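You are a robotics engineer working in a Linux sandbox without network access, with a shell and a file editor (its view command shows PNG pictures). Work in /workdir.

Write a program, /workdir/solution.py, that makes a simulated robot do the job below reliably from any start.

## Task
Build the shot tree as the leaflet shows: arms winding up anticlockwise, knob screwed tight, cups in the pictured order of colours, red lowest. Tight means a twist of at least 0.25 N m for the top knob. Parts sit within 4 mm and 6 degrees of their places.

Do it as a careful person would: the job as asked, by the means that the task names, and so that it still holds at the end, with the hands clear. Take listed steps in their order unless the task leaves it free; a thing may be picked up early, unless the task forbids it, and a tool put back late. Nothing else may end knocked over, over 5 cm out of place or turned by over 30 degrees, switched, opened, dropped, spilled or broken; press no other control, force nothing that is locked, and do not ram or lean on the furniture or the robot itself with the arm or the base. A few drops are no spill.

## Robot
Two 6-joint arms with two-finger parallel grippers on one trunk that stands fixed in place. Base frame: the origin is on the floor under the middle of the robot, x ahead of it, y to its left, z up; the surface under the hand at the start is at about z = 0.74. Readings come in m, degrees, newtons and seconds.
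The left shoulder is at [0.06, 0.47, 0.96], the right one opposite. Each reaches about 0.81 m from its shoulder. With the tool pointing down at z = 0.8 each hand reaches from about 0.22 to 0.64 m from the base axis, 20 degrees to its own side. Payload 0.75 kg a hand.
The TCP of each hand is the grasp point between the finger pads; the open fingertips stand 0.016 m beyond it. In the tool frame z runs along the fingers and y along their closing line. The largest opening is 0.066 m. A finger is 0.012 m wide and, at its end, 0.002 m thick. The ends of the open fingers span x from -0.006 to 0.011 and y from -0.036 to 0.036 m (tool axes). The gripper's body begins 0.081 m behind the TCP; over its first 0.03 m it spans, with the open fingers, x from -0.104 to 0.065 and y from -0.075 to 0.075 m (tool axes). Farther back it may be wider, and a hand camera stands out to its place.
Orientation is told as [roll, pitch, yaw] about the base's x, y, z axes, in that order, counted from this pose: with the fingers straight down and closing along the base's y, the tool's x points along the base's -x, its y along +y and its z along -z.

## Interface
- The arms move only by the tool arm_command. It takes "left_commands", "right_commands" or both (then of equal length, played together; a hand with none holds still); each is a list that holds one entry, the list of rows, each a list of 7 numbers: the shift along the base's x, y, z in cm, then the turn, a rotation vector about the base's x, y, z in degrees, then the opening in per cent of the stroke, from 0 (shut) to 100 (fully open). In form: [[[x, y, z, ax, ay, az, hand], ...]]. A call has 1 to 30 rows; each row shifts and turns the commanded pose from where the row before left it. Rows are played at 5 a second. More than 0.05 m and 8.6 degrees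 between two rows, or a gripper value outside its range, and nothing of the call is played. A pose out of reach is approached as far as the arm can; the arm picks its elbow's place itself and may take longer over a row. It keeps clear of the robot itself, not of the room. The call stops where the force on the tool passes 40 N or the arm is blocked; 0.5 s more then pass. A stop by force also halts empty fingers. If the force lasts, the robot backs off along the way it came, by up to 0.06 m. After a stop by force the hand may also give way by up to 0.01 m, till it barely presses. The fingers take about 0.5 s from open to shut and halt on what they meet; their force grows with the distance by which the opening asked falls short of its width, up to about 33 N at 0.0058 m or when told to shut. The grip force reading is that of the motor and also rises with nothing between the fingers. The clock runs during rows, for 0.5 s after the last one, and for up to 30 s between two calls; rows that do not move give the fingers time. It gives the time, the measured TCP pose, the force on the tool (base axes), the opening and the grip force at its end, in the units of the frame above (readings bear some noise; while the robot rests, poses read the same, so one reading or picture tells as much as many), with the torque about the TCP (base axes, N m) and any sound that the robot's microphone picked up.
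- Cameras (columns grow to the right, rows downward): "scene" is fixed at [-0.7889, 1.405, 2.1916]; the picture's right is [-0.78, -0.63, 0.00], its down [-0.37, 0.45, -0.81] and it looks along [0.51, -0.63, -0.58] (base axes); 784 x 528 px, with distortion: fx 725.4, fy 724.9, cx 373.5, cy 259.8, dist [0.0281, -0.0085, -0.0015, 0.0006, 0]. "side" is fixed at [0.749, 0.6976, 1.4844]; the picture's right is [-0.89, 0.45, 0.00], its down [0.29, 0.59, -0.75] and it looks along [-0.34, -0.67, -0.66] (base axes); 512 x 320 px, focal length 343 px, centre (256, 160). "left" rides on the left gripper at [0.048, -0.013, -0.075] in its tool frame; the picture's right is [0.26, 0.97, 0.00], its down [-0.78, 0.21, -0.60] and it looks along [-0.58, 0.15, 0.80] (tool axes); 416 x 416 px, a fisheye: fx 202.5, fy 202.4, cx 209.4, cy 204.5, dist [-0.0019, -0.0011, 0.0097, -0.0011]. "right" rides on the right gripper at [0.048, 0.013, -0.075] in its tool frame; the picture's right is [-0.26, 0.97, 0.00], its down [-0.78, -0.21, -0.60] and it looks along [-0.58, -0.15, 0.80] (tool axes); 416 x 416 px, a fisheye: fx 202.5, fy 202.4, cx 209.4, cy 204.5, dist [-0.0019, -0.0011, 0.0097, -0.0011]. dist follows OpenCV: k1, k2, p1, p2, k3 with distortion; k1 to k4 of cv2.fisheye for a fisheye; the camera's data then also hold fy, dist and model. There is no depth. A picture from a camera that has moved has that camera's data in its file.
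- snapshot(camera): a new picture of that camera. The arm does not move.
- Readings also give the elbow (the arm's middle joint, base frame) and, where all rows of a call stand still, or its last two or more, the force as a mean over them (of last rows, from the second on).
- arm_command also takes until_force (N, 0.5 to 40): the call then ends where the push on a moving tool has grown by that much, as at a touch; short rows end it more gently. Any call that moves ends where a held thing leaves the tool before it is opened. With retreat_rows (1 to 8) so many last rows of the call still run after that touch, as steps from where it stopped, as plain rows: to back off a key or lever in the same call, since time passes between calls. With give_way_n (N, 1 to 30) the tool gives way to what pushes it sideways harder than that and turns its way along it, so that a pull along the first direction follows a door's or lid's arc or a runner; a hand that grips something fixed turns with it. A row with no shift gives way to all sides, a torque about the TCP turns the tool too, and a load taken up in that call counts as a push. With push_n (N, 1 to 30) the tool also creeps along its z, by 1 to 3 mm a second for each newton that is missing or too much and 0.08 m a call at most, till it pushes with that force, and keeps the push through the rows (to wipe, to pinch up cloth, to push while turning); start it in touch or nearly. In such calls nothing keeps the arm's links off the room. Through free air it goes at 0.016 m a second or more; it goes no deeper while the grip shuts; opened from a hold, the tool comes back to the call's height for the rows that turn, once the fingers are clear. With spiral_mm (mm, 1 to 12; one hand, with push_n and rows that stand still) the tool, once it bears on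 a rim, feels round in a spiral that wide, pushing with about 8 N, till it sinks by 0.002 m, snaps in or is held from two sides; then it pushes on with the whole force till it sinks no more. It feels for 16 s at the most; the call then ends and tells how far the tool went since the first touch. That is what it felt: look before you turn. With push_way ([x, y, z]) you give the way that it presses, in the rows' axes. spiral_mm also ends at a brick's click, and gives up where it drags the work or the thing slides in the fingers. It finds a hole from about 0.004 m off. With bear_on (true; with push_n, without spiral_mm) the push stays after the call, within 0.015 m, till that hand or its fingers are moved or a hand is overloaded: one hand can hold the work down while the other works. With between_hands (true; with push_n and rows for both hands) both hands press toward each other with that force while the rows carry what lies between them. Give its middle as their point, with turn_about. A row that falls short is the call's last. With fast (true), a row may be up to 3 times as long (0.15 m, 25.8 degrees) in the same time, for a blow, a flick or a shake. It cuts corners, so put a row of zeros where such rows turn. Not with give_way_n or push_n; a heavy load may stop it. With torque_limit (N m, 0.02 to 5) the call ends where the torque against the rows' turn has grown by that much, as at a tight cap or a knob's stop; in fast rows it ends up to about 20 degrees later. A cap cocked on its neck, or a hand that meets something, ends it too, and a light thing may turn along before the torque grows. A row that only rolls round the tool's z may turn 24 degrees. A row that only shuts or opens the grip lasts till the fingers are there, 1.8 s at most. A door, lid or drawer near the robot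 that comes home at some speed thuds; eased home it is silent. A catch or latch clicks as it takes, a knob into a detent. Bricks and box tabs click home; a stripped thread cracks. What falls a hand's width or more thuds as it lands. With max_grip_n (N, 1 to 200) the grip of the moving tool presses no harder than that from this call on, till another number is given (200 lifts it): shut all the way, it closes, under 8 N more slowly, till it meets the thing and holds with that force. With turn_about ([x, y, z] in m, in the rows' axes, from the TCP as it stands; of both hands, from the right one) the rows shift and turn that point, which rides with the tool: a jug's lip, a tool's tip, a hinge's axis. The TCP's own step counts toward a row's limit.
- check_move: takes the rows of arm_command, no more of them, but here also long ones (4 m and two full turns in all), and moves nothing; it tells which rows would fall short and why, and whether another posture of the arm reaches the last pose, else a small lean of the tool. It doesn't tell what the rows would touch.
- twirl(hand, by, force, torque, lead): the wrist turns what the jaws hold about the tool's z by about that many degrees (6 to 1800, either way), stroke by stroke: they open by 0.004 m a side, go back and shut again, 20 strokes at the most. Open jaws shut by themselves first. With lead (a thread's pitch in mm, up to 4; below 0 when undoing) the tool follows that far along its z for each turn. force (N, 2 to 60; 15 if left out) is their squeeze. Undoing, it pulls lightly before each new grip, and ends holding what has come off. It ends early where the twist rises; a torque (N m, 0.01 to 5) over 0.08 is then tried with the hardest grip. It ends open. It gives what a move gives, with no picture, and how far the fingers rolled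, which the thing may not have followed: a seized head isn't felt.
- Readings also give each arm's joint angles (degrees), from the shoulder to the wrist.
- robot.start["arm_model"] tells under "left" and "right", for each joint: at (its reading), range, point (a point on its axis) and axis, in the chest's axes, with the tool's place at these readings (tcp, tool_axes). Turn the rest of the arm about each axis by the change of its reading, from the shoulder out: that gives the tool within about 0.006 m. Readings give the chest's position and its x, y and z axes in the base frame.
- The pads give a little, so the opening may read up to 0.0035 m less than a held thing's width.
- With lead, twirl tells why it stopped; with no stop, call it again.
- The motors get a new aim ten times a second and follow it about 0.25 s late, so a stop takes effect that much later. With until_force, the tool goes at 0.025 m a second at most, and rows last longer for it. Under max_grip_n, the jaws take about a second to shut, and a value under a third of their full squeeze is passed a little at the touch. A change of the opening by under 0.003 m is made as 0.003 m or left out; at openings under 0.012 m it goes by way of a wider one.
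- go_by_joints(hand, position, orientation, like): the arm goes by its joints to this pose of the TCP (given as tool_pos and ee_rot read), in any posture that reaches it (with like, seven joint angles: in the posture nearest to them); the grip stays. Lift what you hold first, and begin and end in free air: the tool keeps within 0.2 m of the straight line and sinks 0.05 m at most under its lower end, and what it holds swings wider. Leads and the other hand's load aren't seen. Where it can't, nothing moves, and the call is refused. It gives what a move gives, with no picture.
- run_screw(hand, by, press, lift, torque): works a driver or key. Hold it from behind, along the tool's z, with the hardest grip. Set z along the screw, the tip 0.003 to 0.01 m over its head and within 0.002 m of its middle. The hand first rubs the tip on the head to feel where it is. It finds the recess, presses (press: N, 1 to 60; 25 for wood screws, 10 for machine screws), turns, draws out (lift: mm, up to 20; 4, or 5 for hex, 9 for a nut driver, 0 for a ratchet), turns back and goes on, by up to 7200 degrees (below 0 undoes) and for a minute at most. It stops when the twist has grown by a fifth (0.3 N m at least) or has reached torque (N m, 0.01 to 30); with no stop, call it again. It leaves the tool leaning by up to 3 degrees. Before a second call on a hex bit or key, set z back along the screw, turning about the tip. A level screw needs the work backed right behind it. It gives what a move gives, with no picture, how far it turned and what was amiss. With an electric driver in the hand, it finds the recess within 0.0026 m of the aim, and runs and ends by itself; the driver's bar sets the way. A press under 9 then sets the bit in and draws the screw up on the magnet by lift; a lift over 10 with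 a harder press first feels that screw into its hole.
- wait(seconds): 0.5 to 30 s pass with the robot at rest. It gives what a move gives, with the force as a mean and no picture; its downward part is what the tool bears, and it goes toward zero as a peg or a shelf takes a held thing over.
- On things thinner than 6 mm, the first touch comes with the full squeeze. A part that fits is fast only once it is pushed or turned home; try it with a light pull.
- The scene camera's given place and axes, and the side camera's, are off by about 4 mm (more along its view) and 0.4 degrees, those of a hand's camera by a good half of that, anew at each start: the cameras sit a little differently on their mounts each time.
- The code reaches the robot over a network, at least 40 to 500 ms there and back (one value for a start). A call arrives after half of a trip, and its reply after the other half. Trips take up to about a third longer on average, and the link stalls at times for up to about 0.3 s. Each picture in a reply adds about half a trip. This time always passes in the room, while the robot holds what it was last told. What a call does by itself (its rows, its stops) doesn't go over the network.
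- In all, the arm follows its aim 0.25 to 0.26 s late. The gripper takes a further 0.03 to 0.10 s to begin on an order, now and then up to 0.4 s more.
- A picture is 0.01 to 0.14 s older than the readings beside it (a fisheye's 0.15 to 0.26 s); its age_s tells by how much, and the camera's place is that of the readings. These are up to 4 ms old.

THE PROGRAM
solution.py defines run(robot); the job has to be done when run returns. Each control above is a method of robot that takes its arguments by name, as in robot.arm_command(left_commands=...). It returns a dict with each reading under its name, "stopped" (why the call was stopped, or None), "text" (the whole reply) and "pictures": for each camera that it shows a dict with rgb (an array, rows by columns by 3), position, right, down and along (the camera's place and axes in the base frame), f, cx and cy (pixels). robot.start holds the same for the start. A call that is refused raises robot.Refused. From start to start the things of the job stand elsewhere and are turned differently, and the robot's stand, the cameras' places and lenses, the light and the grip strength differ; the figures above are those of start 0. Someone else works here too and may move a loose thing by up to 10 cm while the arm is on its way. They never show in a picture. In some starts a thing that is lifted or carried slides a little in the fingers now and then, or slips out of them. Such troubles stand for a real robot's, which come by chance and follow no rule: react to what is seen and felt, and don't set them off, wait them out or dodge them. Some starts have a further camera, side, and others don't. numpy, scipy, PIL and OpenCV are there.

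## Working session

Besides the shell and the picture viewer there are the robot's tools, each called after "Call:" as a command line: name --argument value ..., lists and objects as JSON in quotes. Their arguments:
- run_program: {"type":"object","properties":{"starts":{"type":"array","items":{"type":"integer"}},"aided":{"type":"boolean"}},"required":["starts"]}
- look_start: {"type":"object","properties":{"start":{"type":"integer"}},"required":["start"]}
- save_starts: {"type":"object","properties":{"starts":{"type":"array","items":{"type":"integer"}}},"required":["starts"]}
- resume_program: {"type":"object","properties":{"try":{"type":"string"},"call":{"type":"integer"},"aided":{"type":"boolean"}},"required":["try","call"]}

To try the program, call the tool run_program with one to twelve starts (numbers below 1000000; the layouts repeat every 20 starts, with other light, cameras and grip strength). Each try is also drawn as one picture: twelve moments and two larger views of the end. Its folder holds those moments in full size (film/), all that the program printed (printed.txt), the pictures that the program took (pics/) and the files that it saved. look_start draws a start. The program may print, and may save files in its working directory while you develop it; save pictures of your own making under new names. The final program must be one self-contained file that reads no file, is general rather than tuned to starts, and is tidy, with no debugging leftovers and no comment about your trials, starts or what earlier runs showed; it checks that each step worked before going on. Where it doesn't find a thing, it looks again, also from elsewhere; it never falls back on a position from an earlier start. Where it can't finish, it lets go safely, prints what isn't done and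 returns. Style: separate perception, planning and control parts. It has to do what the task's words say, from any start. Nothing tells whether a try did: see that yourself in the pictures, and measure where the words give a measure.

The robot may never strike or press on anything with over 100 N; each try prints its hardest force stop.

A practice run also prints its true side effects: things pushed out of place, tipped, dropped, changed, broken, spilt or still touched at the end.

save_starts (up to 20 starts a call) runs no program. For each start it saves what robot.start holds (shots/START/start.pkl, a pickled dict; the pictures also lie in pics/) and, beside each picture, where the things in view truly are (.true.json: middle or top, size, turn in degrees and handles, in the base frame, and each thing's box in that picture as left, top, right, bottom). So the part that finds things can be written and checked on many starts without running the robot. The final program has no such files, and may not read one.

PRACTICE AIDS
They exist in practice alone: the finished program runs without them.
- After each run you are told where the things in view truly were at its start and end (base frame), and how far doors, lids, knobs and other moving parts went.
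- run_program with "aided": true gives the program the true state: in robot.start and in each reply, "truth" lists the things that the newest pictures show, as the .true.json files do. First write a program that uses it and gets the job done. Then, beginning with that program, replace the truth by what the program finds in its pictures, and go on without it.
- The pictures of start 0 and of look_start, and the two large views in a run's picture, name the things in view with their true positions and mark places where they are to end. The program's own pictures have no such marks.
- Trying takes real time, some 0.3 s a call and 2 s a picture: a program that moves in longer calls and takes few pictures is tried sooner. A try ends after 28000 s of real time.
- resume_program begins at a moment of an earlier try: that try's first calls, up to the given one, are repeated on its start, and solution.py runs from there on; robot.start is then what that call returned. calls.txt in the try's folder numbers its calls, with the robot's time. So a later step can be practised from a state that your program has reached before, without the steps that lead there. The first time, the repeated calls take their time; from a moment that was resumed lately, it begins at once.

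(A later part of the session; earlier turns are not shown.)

View /workdir/v/a.png

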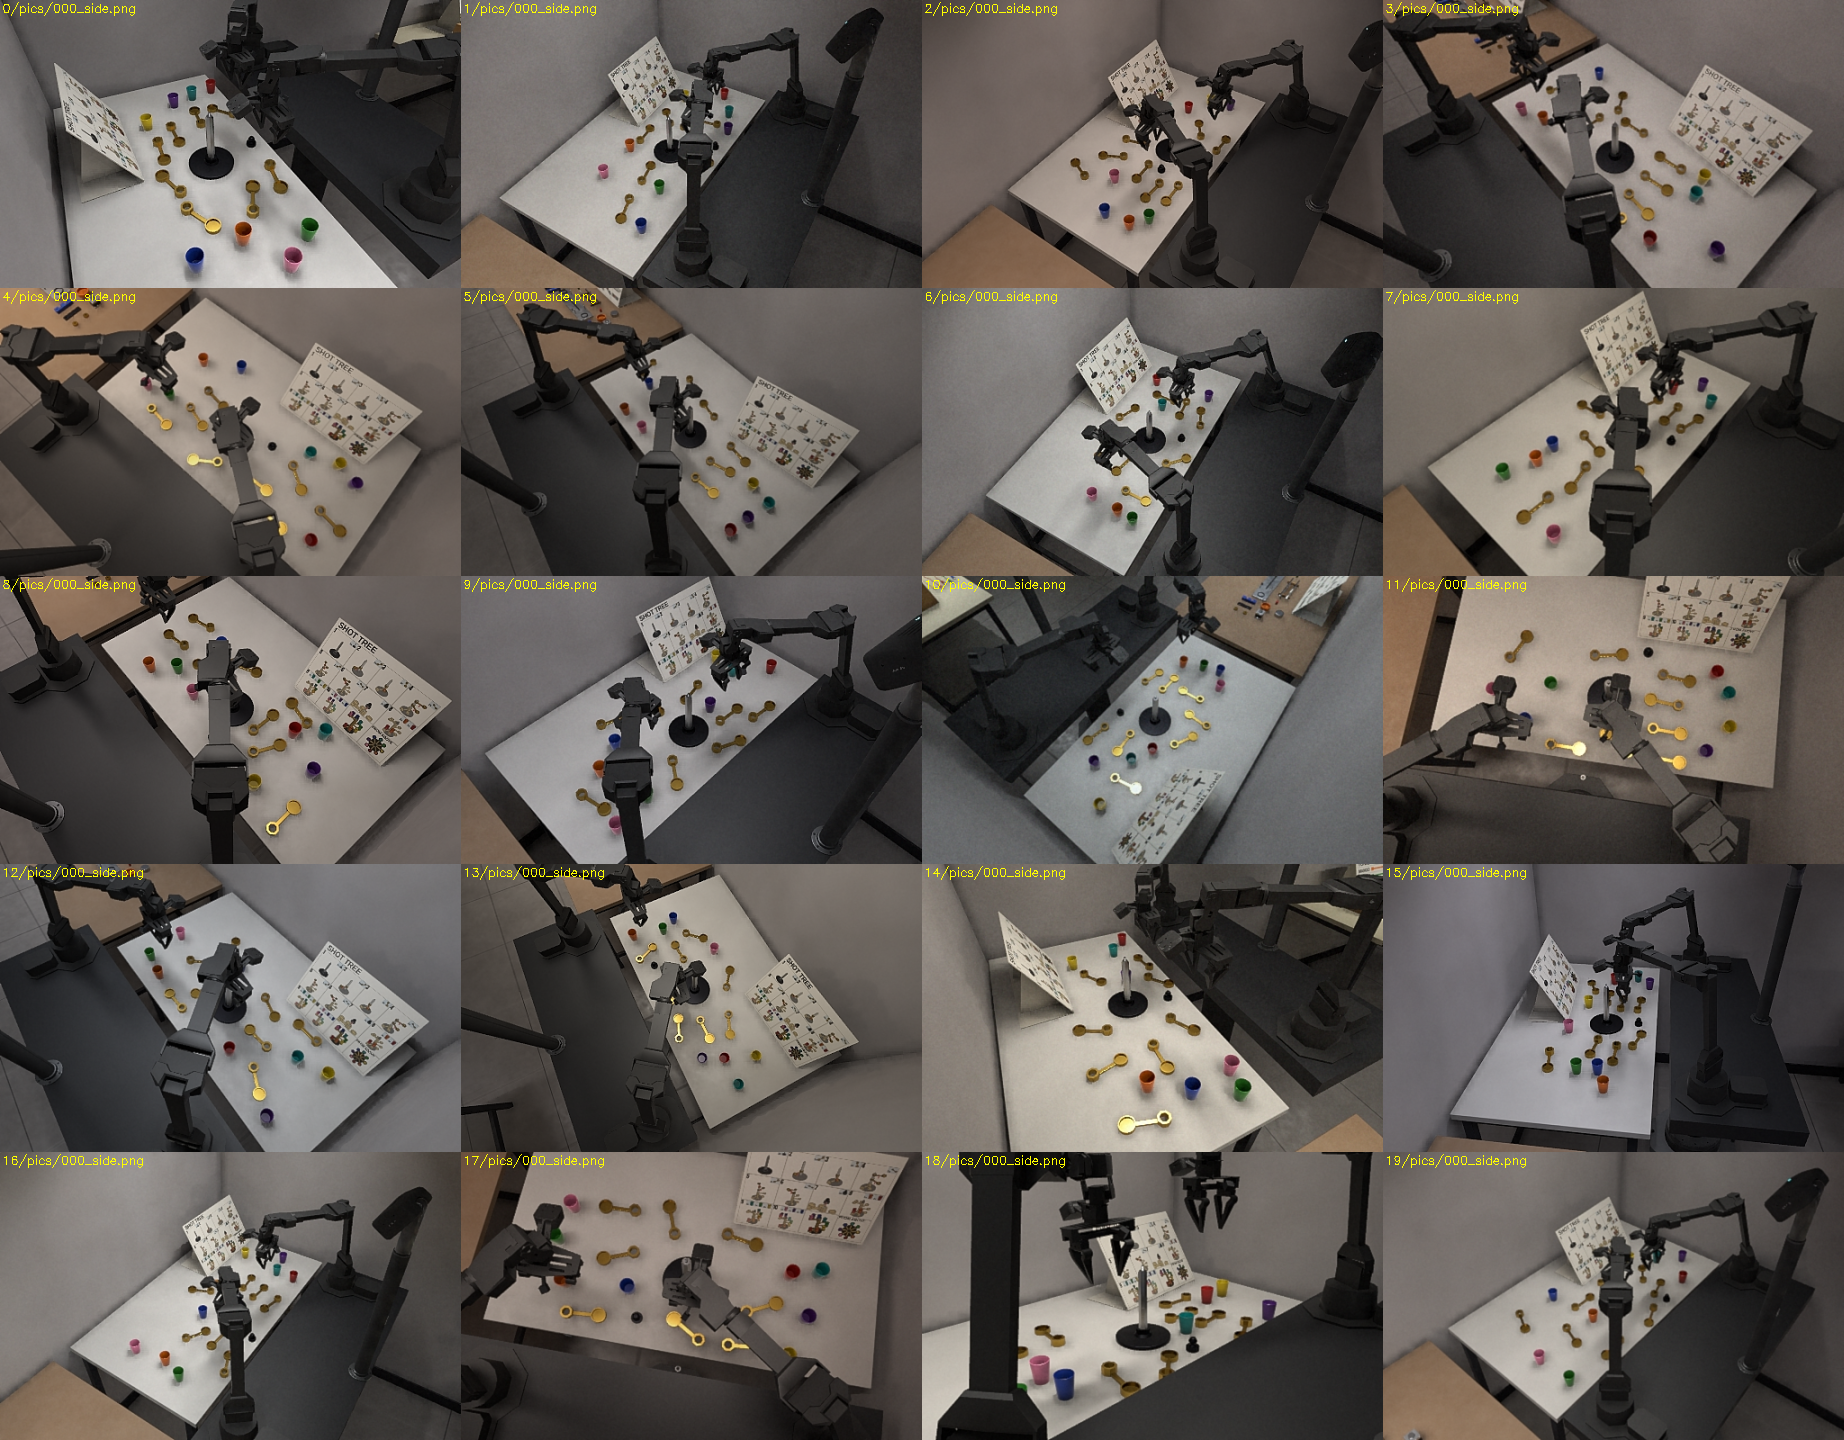

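View /workdir/v/c.png

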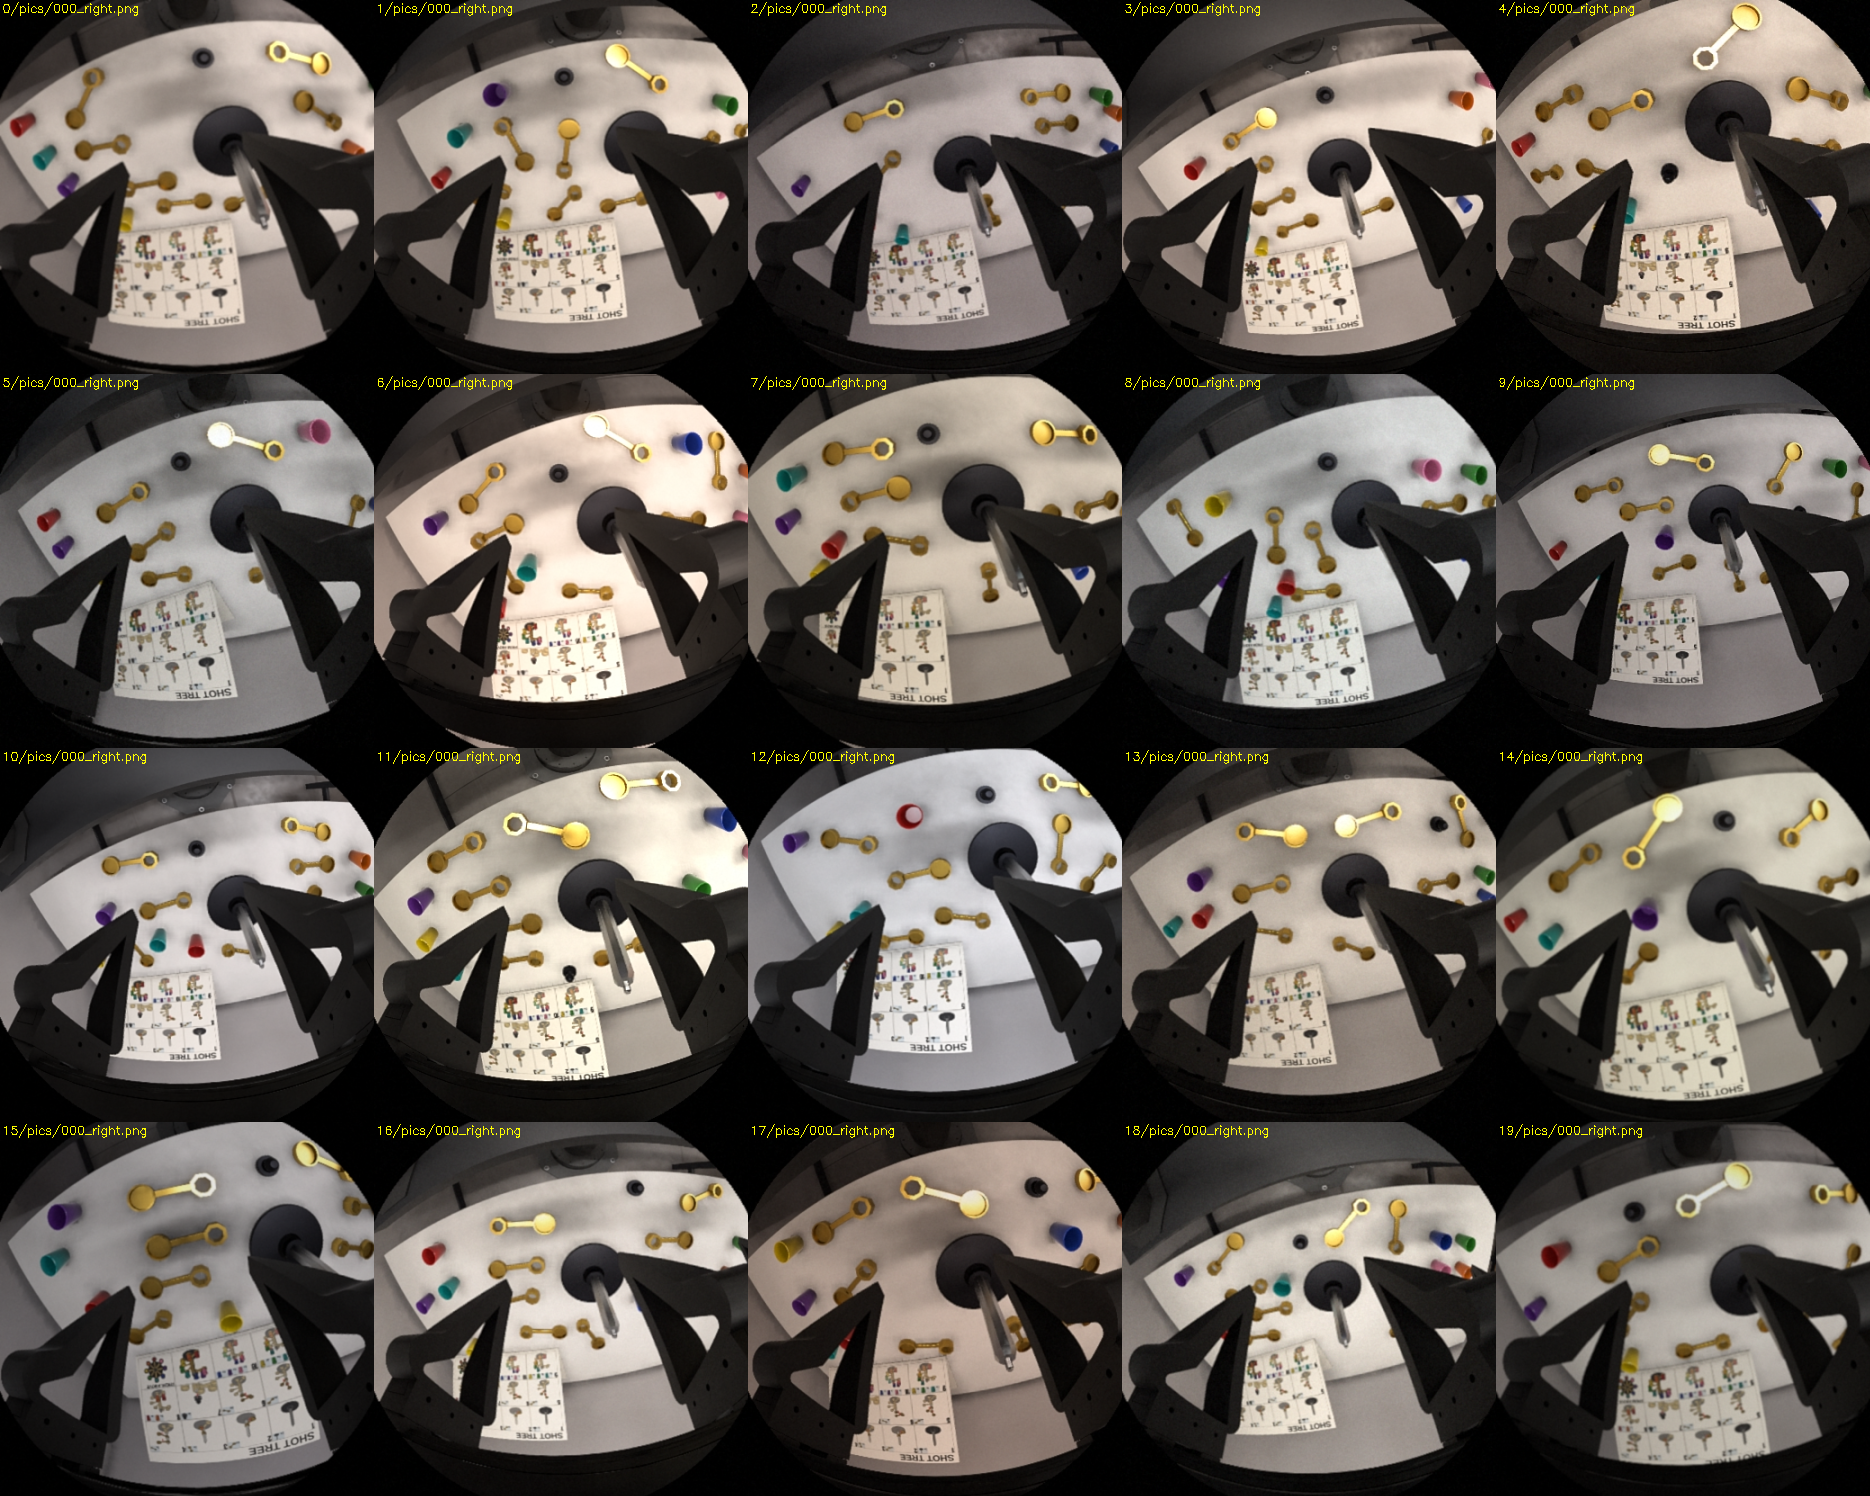

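```bash
cd /workdir; python3 -c "
import json,pickle,numpy as np
names=set()
for s in range(20):
    T={}
    for c in ['scene','side','left','right']:
        for t in json.load(open(f'shots/{s}/pics/000_{c}.true.json'))['things']:
            T[(t['name'],tuple(t['centre']))]=t; names.add((t['name'],tuple(t['size']),tuple(t['foot_top_z'])))
    d=pickle.load(open(f'shots/{s}/start.pkl','rb'))
    print(s,'L',d['left_tool_pos'],'R',d['right_tool_pos'],d['chest position'],d['arm_model']['left']['point'][1], 'scene',d['pictures']['scene']['position'], d['pictures']['right']['f'],d['pictures']['right']['rgb'].shape)
    print('   arms',[(t['centre'][0],t['centre'][1],t['yaw']) for t in T.values() if 'arm' in t['name']])
    print('   other',[(t['name'].split()[0],t['centre'][0],t['centre'][1]) for t in T.values() if 'arm' not in t['name']])
print(names)
"
```

```text
0 L [0.3789, 0.1764, 0.9779] R [0.3459, -0.0768, 1.0011] [0.0001, 0.0002, 0.9599] [0.06, 0.47, 0.0] scene [-0.7889  1.405   2.1916] 202.5 (416, 416, 3)
   arms [(0.305, 0.145, 78.0), (0.301, -0.27, -52.0), (0.416, 0.19, -120.0), (0.409, -0.277, -97.0), (0.621, 0.022, -72.0), (0.528, -0.207, 90.0), (0.586, 0.186, 117.0), (0.603, -0.14, 86.0)]
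   other [('red', 0.278, -0.439), ('orange', 0.51, 0.302), ('yellow', 0.608, -0.3), ('green', 0.347, 0.368), ('teal', 0.375, -0.423), ('blue', 0.651, 0.315), ('purple', 0.466, -0.402), ('pink', 0.437, 0.42)]
1 L [0.2683, 0.111, 1.0635] R [0.3243, -0.1427, 1.0327] [0.0001, 0.0002, 0.9601] [0.06, 0.47, 0.0] scene [0.8194 0.5455 1.5719] 202.5 (416, 416, 3)
   arms [(0.439, 0.368, 107.0), (0.415, -0.279, 10.0), (0.48, 0.16, -78.0), (0.45, -0.169, 162.0), (0.633, -0.046, -84.0), (0.537, -0.405, -85.0), (0.3, 0.001, -129.0), (0.608, -0.21, -45.0)]
   other [('red', 0.437, -0.508), ('orange', 0.632, 0.076), ('yellow', 0.61, -0.382), ('green', 0.372, 0.216), ('teal', 0.347, -0.384), ('blue', 0.322, 0.413), ('purple', 0.292, -0.265), ('pink', 0.631, 0.267)]
2 L [0.41, 0.2455, 1.0355] R [0.2834, -0.0602, 1.0423] [0.0001, -0.0001, 0.9599] [0.06, 0.47, 0.0] scene [0.6143 0.6157 1.7046] 202.5 (416, 416, 3)
   arms [(0.324, 0.214, 90.0), (0.284, -0.173, -92.0), (0.404, 0.248, 86.0), (0.424, -0.211, -56.0), (0.502, 0.181, 91.0), (0.639, 0.039, -164.0), (0.749, 0.325, -23.0), (0.674, 0.178, 29.0)]
   other [('red', 0.546, -0.305), ('orange', 0.378, 0.448), ('yellow', 0.477, -0.422), ('green', 0.33, 0.379), ('teal', 0.634, -0.236), ('blue', 0.495, 0.456), ('purple', 0.373, -0.448), ('pink', 0.576, 0.288)]
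3 L [0.2975, 0.1922, 1.0895] R [0.2885, -0.0281, 1.0445] [-0.0, 0.0001, 0.96] [0.06, 0.47, 0.0] scene [0.6137 0.6295 1.6698] 202.5 (416, 416, 3)
   arms [(0.531, 0.466, -10.0), (0.301, -0.17, 100.0), (0.497, 0.187, 180.0), (0.392, -0.221, -90.0), (0.624, 0.049, 98.0), (0.502, -0.203, -79.0), (0.68, 0.196, 35.0), (0.607, -0.173, 99.0)]
   other [('red', 0.326, -0.337), ('orange', 0.353, 0.327), ('yellow', 0.64, -0.306), ('green', 0.514, 0.272), ('teal', 0.562, -0.331), ('blue', 0.715, 0.393), ('purple', 0.459, -0.498), ('pink', 0.311, 0.435)]
4 L [0.3149, 0.1634, 1.0836] R [0.3385, -0.1036, 0.978] [-0.0001, -0.0002, 0.9599] [0.06, 0.47, 0.0] scene [0.7572 0.5414 1.5874] 202.5 (416, 416, 3)
   arms [(0.278, 0.239, -96.0), (0.265, -0.369, -92.0), (0.265, -0.032, 125.0), (0.335, -0.242, -88.0), (0.382, 0.122, -106.0), (0.453, -0.35, -123.0), (0.498, 0.118, -97.0), (0.404, -0.539, -96.0)]
   other [('red', 0.297, -0.514), ('orange', 0.595, 0.28), ('yellow', 0.596, -0.437), ('green', 0.377, 0.272), ('teal', 0.557, -0.326), ('blue', 0.677, 0.13), ('purple', 0.572, -0.525), ('pink', 0.346, 0.379)]
5 L [0.3777, 0.179, 1.0041] R [0.3316, -0.1235, 1.0159] [-0.0001, -0.0, 0.9599] [0.06, 0.47, 0.0] scene [0.7959 0.6989 1.5229] 202.5 (416, 416, 3)
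   arms [(0.307, -0.034, -117.0), (0.465, -0.276, -68.0), (0.516, 0.229, -7.0), (0.356, -0.301, -79.0), (0.664, 0.17, -103.0), (0.623, -0.003, 82.0), (0.541, 0.439, -164.0), (0.568, -0.279, -91.0)]
   other [('red', 0.313, -0.499), ('orange', 0.289, 0.235), ('yellow', 0.507, -0.422), ('green', 0.531, 0.118), ('teal', 0.498, -0.516), ('blue', 0.474, 0.306), ('purple', 0.396, -0.505), ('pink', 0.299, 0.092)]
6 L [0.4176, 0.3298, 1.0427] R [0.3451, -0.0794, 1.0172] [0.0, 0.0001, 0.9601] [0.06, 0.47, 0.0] scene [0.6619 0.7913 1.4123] 202.5 (416, 416, 3)
   arms [(0.365, 0.28, -179.0), (0.312, -0.252, -67.0), (0.297, 0.035, -132.0), (0.414, -0.26, 96.0), (0.499, 0.169, 78.0), (0.529, -0.285, 1.0), (0.61, 0.14, 76.0), (0.643, -0.106, -111.0)]
   other [('red', 0.617, -0.356), ('orange', 0.392, 0.383), ('yellow', 0.491, -0.407), ('green', 0.318, 0.388), ('teal', 0.508, -0.215), ('blue', 0.32, 0.169), ('purple', 0.331, -0.383), ('pink', 0.523, 0.373)]
7 L [0.3428, 0.0884, 0.9773] R [0.3798, -0.1749, 0.9786] [0.0, -0.0, 0.9599] [0.06, 0.47, 0.0] scene [0.6026 0.798  1.4376] 202.5 (416, 416, 3)
   arms [(0.334, 0.055, -87.0), (0.315, -0.308, -104.0), (0.507, 0.338, 85.0), (0.403, -0.301, 89.0), (0.481, 0.166, 102.0), (0.676, -0.105, 4.0), (0.546, 0.025, 169.0), (0.51, -0.294, -112.0)]
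   other [('red', 0.474, -0.42), ('orange', 0.638, 0.216), ('yellow', 0.541, -0.515), ('green', 0.683, 0.326), ('teal', 0.306, -0.449), ('blue', 0.642, 0.133), ('purple', 0.387, -0.52), ('pink', 0.383, 0.363)]
8 L [0.4014, 0.2882, 1.0234] R [0.3428, -0.0894, 1.0162] [0.0002, 0.0, 0.96] [0.06, 0.47, 0.0] scene [ 0.7384 -0.4764  1.7634] 202.5 (416, 416, 3)
   arms [(0.495, 0.404, 98.0), (0.332, -0.419, 3.0), (0.636, 0.416, 103.0), (0.512, -0.129, 1.0), (0.485, 0.192, 87.0), (0.452, -0.213, -22.0), (0.623, 0.101, -65.0), (0.64, -0.18, 78.0)]
   other [('red', 0.561, -0.229), ('orange', 0.328, 0.339), ('yellow', 0.327, -0.282), ('green', 0.409, 0.264), ('teal', 0.639, -0.299), ('blue', 0.613, 0.242), ('purple', 0.502, -0.372), ('pink', 0.383, 0.125)]
9 L [0.3753, 0.1844, 0.9983] R [0.2722, -0.1004, 1.0782] [0.0001, -0.0001, 0.9601] [0.06, 0.47, 0.0] scene [0.6597 0.5306 1.6886] 202.5 (416, 416, 3)
   arms [(0.26, -0.119, -114.0), (0.272, -0.334, -96.0), (0.316, 0.112, 145.0), (0.356, -0.231, -93.0), (0.428, 0.382, -168.0), (0.547, -0.211, 103.0), (0.662, 0.109, -106.0), (0.612, -0.036, -169.0)]
   other [('red', 0.392, -0.548), ('orange', 0.501, 0.292), ('yellow', 0.604, -0.429), ('green', 0.311, 0.246), ('teal', 0.499, -0.419), ('blue', 0.555, 0.182), ('purple', 0.43, -0.198), ('pink', 0.296, 0.385)]
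10 L [0.4193, 0.2835, 1.0178] R [0.2794, -0.0783, 1.0661] [0.0001, -0.0001, 0.96] [0.06, 0.47, 0.0] scene [0.168  0.5327 1.7641] 202.5 (416, 416, 3)
   arms [(0.301, 0.193, 77.0), (0.288, -0.229, -101.0), (0.394, 0.207, 87.0), (0.42, -0.187, -87.0), (0.524, 0.216, -178.0), (0.545, -0.322, 11.0), (0.625, 0.114, 177.0), (0.633, -0.012, 63.0)]
   other [('red', 0.547, -0.14), ('orange', 0.383, 0.357), ('yellow', 0.52, -0.447), ('green', 0.483, 0.4), ('teal', 0.502, -0.231), ('blue', 0.568, 0.423), ('purple', 0.384, -0.332), ('pink', 0.616, 0.335)]
11 L [0.3305, 0.1276, 1.0183] R [0.3916, -0.1462, 0.9782] [0.0, 0.0001, 0.9599] [0.06, 0.47, 0.0] scene [0.7405 0.5405 1.6141] 202.5 (416, 416, 3)
   arms [(0.323, 0.012, -91.0), (0.328, -0.334, -93.0), (0.362, -0.158, 58.0), (0.426, -0.328, -92.0), (0.671, -0.087, -79.0), (0.527, -0.302, 85.0), (0.655, 0.239, -27.0), (0.62, -0.339, -96.0)]
   other [('red', 0.652, -0.467), ('orange', 0.386, 0.232), ('yellow', 0.467, -0.527), ('green', 0.528, 0.093), ('teal', 0.583, -0.513), ('blue', 0.393, 0.158), ('purple', 0.375, -0.457), ('pink', 0.479, 0.286)]
12 L [0.3353, 0.1132, 1.0465] R [0.3883, -0.2297, 1.0401] [-0.0002, -0.0002, 0.9601] [0.06, 0.47, 0.0] scene [0.8242 0.5959 1.5515] 202.5 (416, 416, 3)
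   arms [(0.303, 0.05, 92.0), (0.358, -0.426, -117.0), (0.438, 0.029, 178.0), (0.646, -0.394, 91.0), (0.512, 0.165, -42.0), (0.473, -0.294, 93.0), (0.677, 0.146, 30.0), (0.605, -0.217, -106.0)]
   other [('red', 0.347, -0.274), ('orange', 0.313, 0.208), ('yellow', 0.572, -0.562), ('green', 0.335, 0.323), ('teal', 0.528, -0.452), ('blue', 0.634, 0.019), ('purple', 0.302, -0.542), ('pink', 0.52, 0.354)]
13 L [0.3399, 0.2436, 1.0851] R [0.3419, -0.0938, 1.0362] [-0.0002, -0.0001, 0.96] [0.06, 0.47, 0.0] scene [0.5474 0.5813 1.7273] 202.5 (416, 416, 3)
   arms [(0.332, 0.288, 23.0), (0.307, -0.153, 66.0), (0.318, 0.035, -78.0), (0.417, -0.217, -91.0), (0.489, 0.219, 91.0), (0.532, -0.248, -114.0), (0.609, 0.268, -44.0), (0.648, -0.031, 50.0)]
   other [('red', 0.429, -0.375), ('orange', 0.308, 0.407), ('yellow', 0.56, -0.429), ('green', 0.468, 0.37), ('teal', 0.429, -0.499), ('blue', 0.545, 0.406), ('purple', 0.34, -0.33), ('pink', 0.655, 0.14)]
14 L [0.3974, 0.3297, 1.0633] R [0.3484, -0.0635, 0.9763] [0.0, -0.0, 0.96] [0.06, 0.47, 0.0] scene [-0.5265  0.9947  2.0226] 202.5 (416, 416, 3)
   arms [(0.474, 0.28, 90.0), (0.285, -0.257, -82.0), (0.335, 0.185, 118.0), (0.288, -0.093, 126.0), (0.611, 0.455, -18.0), (0.535, -0.234, 121.0), (0.637, 0.244, -169.0), (0.632, 0.071, -27.0)]
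   other [('red', 0.306, -0.467), ('orange', 0.559, 0.36), ('yellow', 0.589, -0.357), ('green', 0.337, 0.5), ('teal', 0.384, -0.382), ('blue', 0.457, 0.436), ('purple', 0.414, -0.148), ('pink', 0.311, 0.419)]
15 L [0.3669, 0.2009, 1.0367] R [0.3832, -0.1672, 0.9777] [0.0001, 0.0001, 0.9599] [0.06, 0.47, 0.0] scene [-0.4957  0.713   1.6015] 202.5 (416, 416, 3)
   arms [(0.316, 0.094, -109.0), (0.325, -0.19, -97.0), (0.402, 0.201, 87.0), (0.412, -0.192, -92.0), (0.495, 0.168, 79.0), (0.484, -0.236, -90.0), (0.664, 0.273, 100.0), (0.581, -0.335, -68.0)]
   other [('red', 0.474, -0.398), ('orange', 0.42, 0.41), ('yellow', 0.573, -0.15), ('green', 0.538, 0.322), ('teal', 0.35, -0.441), ('blue', 0.455, 0.316), ('purple', 0.285, -0.367), ('pink', 0.626, 0.062)]
16 L [0.335, 0.1139, 0.977] R [0.3159, -0.1608, 1.0558] [-0.0002, 0.0001, 0.96] [0.06, 0.47, 0.0] scene [0.5811 0.6023 1.6684] 202.5 (416, 416, 3)
   arms [(0.291, 0.192, -68.0), (0.313, -0.24, 77.0), (0.402, 0.096, 87.0), (0.407, -0.285, -96.0), (0.5, 0.126, -120.0), (0.496, -0.319, -86.0), (0.665, -0.136, 23.0), (0.621, -0.272, 77.0)]
   other [('red', 0.304, -0.469), ('orange', 0.515, 0.326), ('yellow', 0.629, -0.514), ('green', 0.415, 0.36), ('teal', 0.403, -0.471), ('blue', 0.547, 0.009), ('purple', 0.428, -0.59), ('pink', 0.667, 0.345)]
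17 L [0.3342, 0.2526, 1.0965] R [0.3497, -0.0537, 0.9764] [-0.0, 0.0, 0.96] [0.06, 0.47, 0.0] scene [0.7607 0.5957 1.6628] 202.5 (416, 416, 3)
   arms [(0.305, 0.285, -85.0), (0.292, -0.219, -84.0), (0.659, 0.075, 20.0), (0.421, -0.254, -63.0), (0.668, 0.251, 91.0), (0.313, -0.033, 60.0), (0.508, 0.222, 112.0), (0.63, -0.162, -101.0)]
   other [('red', 0.539, -0.325), ('orange', 0.393, 0.364), ('yellow', 0.287, -0.343), ('green', 0.529, 0.42), ('teal', 0.561, -0.413), ('blue', 0.407, 0.163), ('purple', 0.411, -0.388), ('pink', 0.645, 0.398)]
18 L [0.3344, 0.1161, 1.0119] R [0.261, -0.1256, 1.0877] [0.0, 0.0001, 0.9599] [0.06, 0.47, 0.0] scene [0.5936 0.8512 1.8721] 202.5 (416, 416, 3)
   arms [(0.304, -0.043, -51.0), (0.29, -0.35, 116.0), (0.336, 0.082, 170.0), (0.409, -0.344, -86.0), (0.653, 0.077, -4.0), (0.492, -0.303, -91.0), (0.595, 0.226, -58.0), (0.586, -0.376, 86.0)]
   other [('red', 0.512, -0.455), ('orange', 0.489, 0.311), ('yellow', 0.518, -0.551), ('green', 0.395, 0.301), ('teal', 0.406, -0.226), ('blue', 0.377, 0.202), ('purple', 0.292, -0.486), ('pink', 0.466, 0.209)]
19 L [0.3285, 0.133, 1.0262] R [0.3361, -0.1103, 0.9776] [0.0001, 0.0001, 0.9601] [0.06, 0.47, 0.0] scene [0.7891 0.641  1.561 ] 202.5 (416, 416, 3)
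   arms [(0.291, 0.208, 95.0), (0.282, -0.052, 113.0), (0.472, 0.27, 161.0), (0.37, -0.228, -73.0), (0.703, 0.353, 154.0), (0.494, -0.269, -50.0), (0.583, 0.082, -92.0), (0.617, -0.126, -82.0)]
   other [('red', 0.309, -0.353), ('orange', 0.468, 0.137), ('yellow', 0.608, -0.307), ('green', 0.307, 0.448), ('teal', 0.504, -0.404), ('blue', 0.709, 0.155), ('purple', 0.406, -0.5), ('pink', 0.474, 0.451)]
{('teal shot cup', (0.045, 0.044, 0.056), (0.74, 0.796)), ('tree arm', (0.139, 0.046, 0.021), (0.74, 0.761)), ('green shot cup', (0.045, 0.044, 0.056), (0.74, 0.796)), ('purple shot cup', (0.045, 0.044, 0.056), (0.74, 0.796)), ('yellow shot cup', (0.045, 0.044, 0.056), (0.74, 0.796)), ('blue shot cup', (0.045, 0.044, 0.056), (0.74, 0.796)), ('red shot cup', (0.045, 0.044, 0.056), (0.74, 0.796)), ('orange shot cup', (0.045, 0.044, 0.056), (0.74, 0.796)), ('pink shot cup', (0.045, 0.044, 0.056), (0.74, 0.796))}
```

```bash
cd /workdir; cat > geo.py <<'E'
import numpy as np, json, cv2
def load(png):
    d=json.load(open(png[:-4]+'.json')); d['rgb']=cv2.imread(png)[:,:,::-1].copy(); return d
def camR(p):
    R=np.array([p['right'],p['down'],p['along']],float).T
    u,_,v=np.linalg.svd(R); return u@v
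def K(p): return np.array([[p['f'],0,p['cx']],[0,p.get('fy',p['f']),p['cy']],[0,0,1.]])
def rays(p,uv):
    uv=np.array(uv,float).reshape(-1,1,2)
    if p.get('model')=='fisheye':
        x=(uv[:,0,0]-p['cx'])/p['f']; y=(uv[:,0,1]-p['cy'])/p['fy']; td=np.hypot(x,y); t=td.copy(); k=p['dist']
        for _ in range(8): t=td/(1+k[0]*t**2+k[1]*t**4+k[2]*t**6+k[3]*t**8)
        s=np.sin(t)/np.maximum(td,1e-9); d=np.c_[x*s,y*s,np.cos(t)]
    else:
        n=cv2.undistortPoints(uv,K(p),np.array(p.get('dist',[0,0,0,0,0]),float))[:,0]; d=np.c_[n,np.ones(len(n))]; d/=np.linalg.norm(d,axis=1)[:,None]
    return d@camR(p).T
def onz(p,uv,z):
    d=rays(p,uv); o=np.array(p['position']); return o+d*((z-o[2])/d[:,2])[:,None]
def proj(p,X):
    c=(np.array(X,float).reshape(-1,3)-p['position'])@camR(p)
    if p.get('model')=='fisheye':
        r=np.hypot(c[:,0],c[:,1]); t=np.arctan2(r,c[:,2]); k=p['dist']; td=t*(1+k[0]*t**2+k[1]*t**4+k[2]*t**6+k[3]*t**8)
        return np.c_[p['cx']+p['f']*td*c[:,0]/np.maximum(r,1e-12),p['cy']+p['fy']*td*c[:,1]/np.maximum(r,1e-12)]
    return cv2.projectPoints(c,np.zeros(3),np.zeros(3),K(p),np.array(p.get('dist',[0,0,0,0,0]),float))[0][:,0]
def tri(ps,uvs):
    A=np.zeros((3,3)); b=np.zeros(3)
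    for p,uv in zip(ps,uvs):
        d=rays(p,uv)[0]; M=np.eye(3)-np.outer(d,d); A+=M; b+=M@np.array(p['position'])
    return np.linalg.solve(A,b)
E
python3 -c "
from geo import *
sc=load('shots/0/pics/000_scene.png'); sd=load('shots/0/pics/000_side.png'); r=load('shots/0/pics/000_right.png')
S=lambda x,y:(200+x/4-0.375,120+y/4-0.375)
D=lambda x,y:(x/2.5-0.3,y/2.5-0.3)
print('leaflet TL',tri([sc,sd],[S(253,213),D(183,362)]))
print('leaflet TR',tri([sc,sd],[S(578,42),D(151,176)]))
print('leaflet BL',tri([sc,sd],[S(398,527),D(399,499)]))
print('knob',onz(sc,S(772,712),0.745),onz(sd,D(697,398),0.745))
print('base',onz(sc,S(588,640),0.75),onz(sd,D(588,450),0.75))
print('top',tri([r,sd],[D(735,630),D(581,313)]))
b=onz(sd,D(588,450),0.75)[0]
for z in np.arange(0.9,0.98,0.01): print(z,proj(sd,[b[0],b[1],z])*2.5+0.75)
print(onz(sd,[D(525,450),D(651,450)],0.75))
"

```

```text
leaflet TL [ 0.84666979 -0.01939533  1.01242224]
leaflet TR [ 0.85230542 -0.43932708  1.00820005]
leaflet BL [ 0.69943909 -0.01845645  0.76008822]
knob [[ 0.30553147 -0.0368298   0.745     ]] [[ 0.30082225 -0.03390934  0.745     ]]
base [[ 0.47705227 -0.0111646   0.75      ]] [[ 0.47104965 -0.00367199  0.75      ]]
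top [ 0.46786338 -0.01668777  0.94764332]
0.9 [[582.5318966  353.14539975]]
0.91 [[582.1267824 345.9697539]]
0.92 [[581.71599248 338.69357595]]
0.93 [[581.29940672 331.31473829]]
0.9400000000000001 [[580.87690159 323.83105286]]
0.9500000000000001 [[580.44835001 316.24026894]]
0.9600000000000001 [[580.01362127 308.54007095]]
0.9700000000000001 [[579.57258083 300.72807607]]
[[ 0.54006684 -0.0381348   0.75      ]
 [ 0.40203267  0.03079072  0.75      ]]
```

```bash
cd /workdir; cat > solution.py <<'E'
import numpy as np, os, time
from scipy.spatial.transform import Rotation as Rot
R0=np.diag([-1.,1,-1])
def Rof(rpy): return Rot.from_euler('xyz',rpy,degrees=True).as_matrix()@R0
def run(robot):
    print(os.getcwd(), os.listdir('.'), os.path.exists('/workdir/geo.py'))
    print([a for a in dir(robot) if not a.startswith('__')])
    st={'r':robot.start}
    if 'truth' in robot.start: print(robot.start['truth'])
    cmd={h:[np.array(robot.start[h+'_tool_pos']),Rof(robot.start[h+'_ee_rot'])] for h in ('left','right')}
    def go(h,p,rpy,g=100,**k):
        p=np.array(p,float); R=Rof(rpy)
        d=p-cmd[h][0]; w=Rot.from_matrix(R@cmd[h][1].T).as_rotvec(degrees=True)
        n=max(1,int(np.ceil(max(np.linalg.norm(d)/0.03,np.linalg.norm(w)/7))))
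        t=time.time()
        r=robot.arm_command(**{h+'_commands':[[list(d/n*100)+list(w/n)+[g]]*n]},**k)
        cmd[h]=[p,R]
        print(h,p,rpy,'->',r[h+'_tool_pos'],r[h+'_ee_rot'],r[h+'_ft_force'],r['stopped'],list(r.get('pictures',{})),r['time_s'],time.time()-t)
        st['r']=r
        return r
    def snap(c):
        t=time.time(); r=robot.snapshot(camera=c); print('snap',c,list(r['pictures']),r.get('time_s'),time.time()-t); return r
    r=go('right',[0.45,-0.22,1.02],[0,-30,0]); print(r['text']); print(list(r))
    r=snap('right'); print(r['text'])
    go('right',[0.62,-0.23,1.02],[0,-30,0]); snap('right')
    go('right',[0.70,-0.13,0.98],[0,-30,0]); snap('right')
    go('right',[0.70,-0.33,0.98],[0,-30,0]); snap('right')
    go('right',[0.68,-0.33,0.87],[0,-30,0]); snap('right')
    go('right',[0.68,-0.23,0.87],[0,-30,0]); snap('right')
    go('right',[0.68,-0.13,0.87],[0,-30,0]); snap('right')
    go('right',[0.60,-0.13,1.02],[0,-30,0])
    go('right',[0.475,-0.008,1.02],[0,0,0]); snap('right'); snap('side')
    go('right',[0.475,-0.008,0.985],[0,0,0]); snap('right'); snap('side')
    go('right',[0.52,-0.02,0.985],[0,0,0]); snap('right'); snap('side')
    go('right',[0.40,-0.15,0.985],[0,0,0])
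    go('right',[0.303,-0.035,0.84],[0,0,0]); snap('right')
    go('right',[0.303,-0.035,0.79],[0,0,0]); snap('right')
    go('right',[0.303,-0.035,0.84],[0,0,0])
    go('right',[0.409,-0.277,0.84],[0,0,-97]); snap('right')
    go('right',[0.409,-0.277,0.79],[0,0,-97]); snap('right')
E
```

```text
(no output)
```

Call:
run_program --starts '[0]' --aided true

```text
start 0: the program ran to its end; ended at 30 s after 34 calls; force stops 0; side effects: none; picture: runs/002_start0/film.png
truly, at the start (base frame, m): tree arm middle [0.305, 0.145, 0.75], turned 78.0 degrees; red shot cup middle [0.278, -0.439, 0.768], turned -15.0 degrees; tree arm middle [0.301, -0.27, 0.75], turned -52.0 degrees; orange shot cup middle [0.51, 0.302, 0.768], turned 92.0 degrees; tree arm middle [0.416, 0.19, 0.75], turned -120.0 degrees; yellow shot cup middle [0.608, -0.3, 0.768], turned 170.0 degrees; tree arm middle [0.409, -0.277, 0.75], turned -97.0 degrees; green shot cup middle [0.347, 0.368, 0.768], turned -111.0 degrees; tree arm middle [0.621, 0.022, 0.75], turned -72.0 degrees; teal shot cup middle [0.375, -0.423, 0.768], turned 168.0 degrees; tree arm middle [0.528, -0.207, 0.75], turned 90.0 degrees; blue shot cup middle [0.651, 0.315, 0.768], turned 21.0 degrees; tree arm middle [0.586, 0.186, 0.75], turned 117.0 degrees; purple shot cup middle [0.466, -0.402, 0.768], turned 168.0 degrees; tree arm middle [0.603, -0.14, 0.75], turned 86.0 degrees; pink shot cup middle [0.437, 0.42, 0.768], turned 134.0 degrees
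truly, at the end (base frame, m): tree arm middle [0.305, 0.145, 0.75], turned 78.0 degrees; red shot cup middle [0.278, -0.439, 0.768], turned -15.0 degrees; tree arm middle [0.301, -0.27, 0.75], turned -52.0 degrees; orange shot cup middle [0.51, 0.302, 0.768], turned 92.0 degrees; tree arm middle [0.416, 0.19, 0.75], turned -120.0 degrees; yellow shot cup middle [0.608, -0.3, 0.768], turned 170.0 degrees; tree arm middle [0.409, -0.277, 0.75], turned -97.0 degrees; green shot cup middle [0.347, 0.368, 0.768], turned -111.0 degrees; tree arm middle [0.621, 0.022, 0.75], turned -72.0 degrees; teal shot cup middle [0.375, -0.423, 0.768], turned 168.0 degrees; tree arm middle [0.528, -0.207, 0.75], turned 90.0 degrees; blue shot cup middle [0.651, 0.315, 0.768], turned 21.0 degrees; tree arm middle [0.586, 0.186, 0.75], turned 117.0 degrees; purple shot cup middle [0.466, -0.402, 0.768], turned 168.0 degrees; tree arm middle [0.603, -0.14, 0.75], turned 86.0 degrees; pink shot cup middle [0.437, 0.42, 0.768], turned 134.0 degrees
.7  -0.33  0.98] [0, -30, 0] -> [0.6545, -0.3879, 0.9843] [0.5, -27.7, 0.4] [8.6, 1.4, 1.6] None [] 7.3 0.8468632698059082
snap right ['right'] None 0.5989398956298828
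right [ 0.68 -0.33  0.87] [0, -30, 0] -> [0.6324, -0.3904, 0.8952] [1.0, -29.5, 0.0] [2.5, 0.1, 0.9] None [] 8.9 0.6462922096252441
snap right ['right'] None 0.6069526672363281
right [ 0.68 -0.23  0.87] [0, -30, 0] -> [0.6284, -0.2916, 0.8935] [0.9, -29.7, 0.1] [-5.3, -2.2, 0.1] None [] 10.4 0.6853752136230469
snap right ['right'] None 0.8242976665496826
right [ 0.68 -0.13  0.87] [0, -30, 0] -> [0.629, -0.1913, 0.8953] [0.7, -29.7, 0.3] [-6.8, -4.5, -0.7] None [] 11.9 0.6069173812866211
snap right ['right'] None 0.5834581851959229
right [ 0.6  -0.13  1.02] [0, -30, 0] -> [0.5563, -0.1887, 1.0214] [-0.9, -28.1, 0.9] [0.3, 0.8, -2.0] None [] 13.8 0.7748637199401855
right [ 0.475 -0.008  1.02 ] [0, 0, 0] -> [0.4427, -0.0828, 1.0459] [0.7, -3.7, 0.1] [0.0, -0.1, 0.3] None [] 15.9 0.8310701847076416
snap right ['right'] None 0.9194929599761963
snap side ['side'] None 0.4310331344604492
right [ 0.475 -0.008  0.985] [0, 0, 0] -> [0.4431, -0.0818, 0.989] [-1.1, -2.1, 0.2] [7.9, 8.2, 2.5] None [] 17.2 0.48952722549438477
snap right ['right'] None 0.577735185623169
snap side ['side'] None 0.3232564926147461
right [ 0.52  -0.02   0.985] [0, 0, 0] -> [0.4776, -0.0917, 1.0105] [0.9, -4.0, 0.0] [-3.3, -3.0, 0.3] None [] 18.4 0.5161082744598389
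snap right ['right'] None 0.5512161254882812
snap side ['side'] None 0.3483586311340332
right [ 0.4   -0.15   0.985] [0, 0, 0] -> [0.3586, -0.2193, 1.0024] [-0.2, -2.8, 0.1] [4.0, 3.3, 0.8] None [] 20.7 0.9202592372894287
right [ 0.303 -0.035  0.84 ] [0, 0, 0] -> [0.2594, -0.1092, 0.8726] [1.0, -4.1, -0.1] [0.3, -0.8, 1.7] None [] 22.6 0.9475870132446289
snap right ['right'] None 0.9995744228363037
right [ 0.303 -0.035  0.79 ] [0, 0, 0] -> [0.2601, -0.1072, 0.8234] [1.1, -4.2, -0.1] [0.2, 2.1, 2.5] None [] 23.8 0.44615817070007324
snap right ['right'] None 0.5569217205047607
right [ 0.303 -0.035  0.84 ] [0, 0, 0] -> [0.2565, -0.115, 0.8513] [-1.2, -3.2, 0.0] [0.6, 0.1, -2.0] None [] 24.9 0.5092494487762451
right [ 0.409 -0.277  0.84 ] [0, 0, -97] -> [0.3628, -0.3509, 0.8615] [-0.2, -5.3, -96.3] [1.1, 0.1, -1.9] None [] 28.3 1.3513169288635254
snap right ['right'] None 0.9111402034759521
right [ 0.409 -0.277  0.79 ] [0, 0, -97] -> [0.3673, -0.3497, 0.8238] [1.2, -4.4, -96.9] [0.7, 0.3, 1.4] None [] 29.4 0.5931680202484131
snap right ['right'] None 0.5495507717132568
```

```bash
cd /workdir; ls runs runs/002_start0 runs/002_start0/pics; cat runs/002_start0/printed.txt | cut -c1-600 | head -60; head -8 runs/002_start0/calls.txt | cut -c1-400
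```

```text
runs:
002_start0

runs/002_start0:
calls.txt
film
film.png
pics
printed.txt
solution.py

runs/002_start0/pics:
000_left.json
000_left.png
000_right.json
000_right.png
000_scene.json
000_scene.png
000_side.json
000_side.png
002_right.json
002_right.png
004_right.json
004_right.png
007_right.json
007_right.png
009_right.json
009_right.png
011_right.json
011_right.png
014_right.json
014_right.png
016_right.json
016_right.png
020_right.json
020_right.png
021_side.json
021_side.png
023_right.json
023_right.png
024_side.json
024_side.png
026_right.json
026_right.png
027_side.json
027_side.png
031_right.json
031_right.png
033_right.json
033_right.png
037_right.json
037_right.png
039_right.json
039_right.png
/workdir/runs/002_start0 ['.link', 'solution.py', 'printed.txt', 'pics'] True
['Refused', '_answer', '_n', 'start']
[{'name': 'tree arm', 'centre': [0.305, 0.145, 0.75], 'size': [0.139, 0.046, 0.021], 'yaw': 78.0, 'tilt': 0, 'foot_top_z': [0.74, 0.761]}, {'name': 'red shot cup', 'centre': [0.278, -0.439, 0.768], 'size': [0.045, 0.044, 0.056], 'yaw': -15.0, 'tilt': 0, 'foot_top_z': [0.74, 0.796]}, {'name': 'tree arm', 'centre': [0.301, -0.27, 0.75], 'size': [0.139, 0.046, 0.021], 'yaw': -52.0, 'tilt': 0, 'foot_top_z': [0.74, 0.761]}, {'name': 'orange shot cup', 'centre': [0.51, 0.302, 0.768], 'size': [0.045, 0.044, 0.056], 'yaw': 92.0, 'tilt': 0, 'foot_top_z': [0.74, 0.796]}, {'name': 'tree arm', 'centre': [
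right [ 0.45 -0.22  1.02] [0, -30, 0] -> [0.451, -0.2167, 1.0123] [-0.5, -28.6, 1.0] [4.6, 3.4, 0.3] None [] 1.9 0.8110449314117432
time_s: 1.9
left_tool_pos: [0.3786, 0.1767, 0.9781]
left_ee_rot: [0.6, 0.7, 0.0]
left_ft_force: [-1.4, 1.1, -0.7]
left_ft_torque: [-0.04, -0.12, 0.02]
left_grip_width: 0.066
left_gripper_force: 0.2
left_joint angles: [42.6, 16.2, 0.0, 84.1, 0.1, 80.6, 42.5]
left_elbow: [0.1637, 0.375, 1.2311]
right_tool_pos: [0.451, -0.2167, 1.0123]
right_ee_rot: [-0.5, -28.6, 1.0]
right_ft_force: [4.6, 3.4, 0.3]
right_ft_torque: [-0.03, 0.05, -0.03]
right_grip_width: 0.066
right_gripper_force: 0.1
right_joint angles: [40.6, 7.1, 0.0, 95.0, -21.7, 57.5, 48.2]
right_elbow: [0.1329, -0.4081, 1.25]
right joints allow a turn about the tool's z of: [120.0, -220.0]
chest position: [0.0001, 0.0002, 0.9599]
chest axes: [[1.0, 0.0, 0.0], [0.0, 1.0, 0.0], [0.0, 0.0, 1.0]]
['stopped', 'text', 'time_s', 'left_tool_pos', 'left_ee_rot', 'left_ft_force', 'left_ft_torque', 'left_grip_width', 'left_gripper_force', 'left_joint angles', 'left_elbow', 'right_tool_pos', 'right_ee_rot', 'right_ft_force', 'right_ft_torque', 'right_grip_width', 'right_gripper_force', 'right_joint angles', 'right_elbow', "right joints allow a turn about the tool's z of", 'chest position', 'chest axes', 'truth', 'pictures']
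snap right ['right'] None 0.8216326236724854
taken
right [ 0.62 -0.23  1.02] [0, -30, 0] -> [0.6166, -0.2315, 1.0204] [0.6, -29.8, 0.5] [-7.0, -2.6, -2.7] None [] 3.8 0.8028726577758789
snap right ['right'] None 0.5895547866821289
right [ 0.7  -0.13  0.98] [0, -30, 0] -> [0.6542, -0.1907, 1.009] [1.3, -30.7, -0.2] [0.4, 0.0, 0.9] None [] 5.2 0.6453120708465576
snap right ['right'] None 0.883082389831543
right [ 0.7  -0.33  0.98] [0, -30, 0] -> [0.6545, -0.3879, 0.9843] [0.5, -27.7, 0.4] [8.6, 1.4, 1.6] None [] 7.3 0.8468632698059082
snap right ['right'] None 0.5989398956298828
right [ 0.68 -0.33  0.87] [0, -30, 0] -> [0.6324, -0.3904, 0.8952] [1.0, -29.5, 0.0] [2.5, 0.1, 0.9] None [] 8.9 0.6462922096252441
snap right ['right'] None 0.6069526672363281
right [ 0.68 -0.23  0.87] [0, -30, 0] -> [0.6284, -0.2916, 0.8935] [0.9, -29.7, 0.1] [-5.3, -2.2, 0.1] None [] 10.4 0.6853752136230469
snap right ['right'] None 0.8242976665496826
right [ 0.68 -0.13  0.87] [0, -30, 0] -> [0.629, -0.1913, 0.8953] [0.7, -29.7, 0.3] [-6.8, -4.5, -0.7] None [] 11.9 0.6069173812866211
snap right ['right'] None 0.5834581851959229
right [ 0.6  -0.13  1.02] [0, -30, 0] -> [0.5563, -0.1887, 1.0214] [-0.9, -28.1, 0.9] [0.3, 0.8, -2.0] None [] 13.8 0.7748637199401855
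right [ 0.475 -0.008  1.02 ] [0, 0, 0] -> [0.4427, -0.0828, 1.0459] [0.7, -3.7, 0.1] [0.0, -0.1, 0.3] None [] 15.9 0.8310701847076416
snap right ['right'] None 0.9194929599761963
snap side ['side'] None 0.4310331344604492
right [ 0.475 -0.008  0.985] [0, 0, 0] -> [0.4431, -0.0818, 0.989] [-1.1, -2.1, 0.2] [7.9, 8.2, 2.5] None [] 17.2 0.48952722549438477
snap right ['right'] None 0.577735185623169
snap side ['side'] None 0.3232564926147461
right [ 0.52  -0.02   0.985] [0, 0, 0] -> [0.4776, -0.0917, 1.0105] [0.9, -4.0, 0.0] [-3.3, -3.0, 0.3] None [] 18.4 0.5161082744598389
snap right ['right'] None 0.5512161254882812
snap side ['side'] None 0.3483586311340332
right [ 0.4   -0.15   0.985] [0, 0, 0] -> [0.3586, -0.2193, 1.0024] [-0.2, -2.8, 0.1] [4.0, 3.3, 0.8] None [] 20.7 0.9202592372894287
right [ 0.303 -0.035  0.84 ] [0, 0, 0] -> [0.2594, -0.1092, 0.8726] [1.0, -4.1, -0.1] [0.3, -0.8, 1.7] None [] 22.6 0.9475870132446289
snap right ['right'] None 0.9995744228363037
right [ 0.303 -0.035  0.79 ] [0, 0, 0] -> [0.2601, -0.1072, 0.8234] [1.1, -4.2, -0.1] [0.2, 2.1, 2.5] None [] 23.8 0.44615817070007324
snap right ['right'] None 0.5569217205047607
right [ 0.303 -0.035  0.84 ] [0, 0, 0] -> [0.2565, -0.115, 0.8513] [-1.2, -3.2, 0.0] [0.6, 0.1, -2.0] None [] 24.9 0.5092494487762451
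right [ 0.409 -0.277  0.84 ] [0, 0, -97] -> [0.3628, -0.3509, 0.8615] [-0.2, -5.3, -96.3] [1.1, 0.1, -1.9] None [] 28.3 1.3513169288635254
snap right ['right'] None 0.9111402034759521
right [ 0.409 -0.277  0.79 ] [0, 0, -97] -> [0.3673, -0.3497, 0.8238] [1.2, -4.4, -96.9] [0.7, 0.3, 1.4] None [] 29.4 0.5931680202484131
snap right ['right'] None 0.5495507717132568
1 1.9 s arm_command
2 2.0 s snapshot
3 3.8 s arm_command
4 3.9 s snapshot
5 5.2 s arm_command
6 5.2 s snapshot
7 7.3 s arm_command
8 7.3 s snapshot
```

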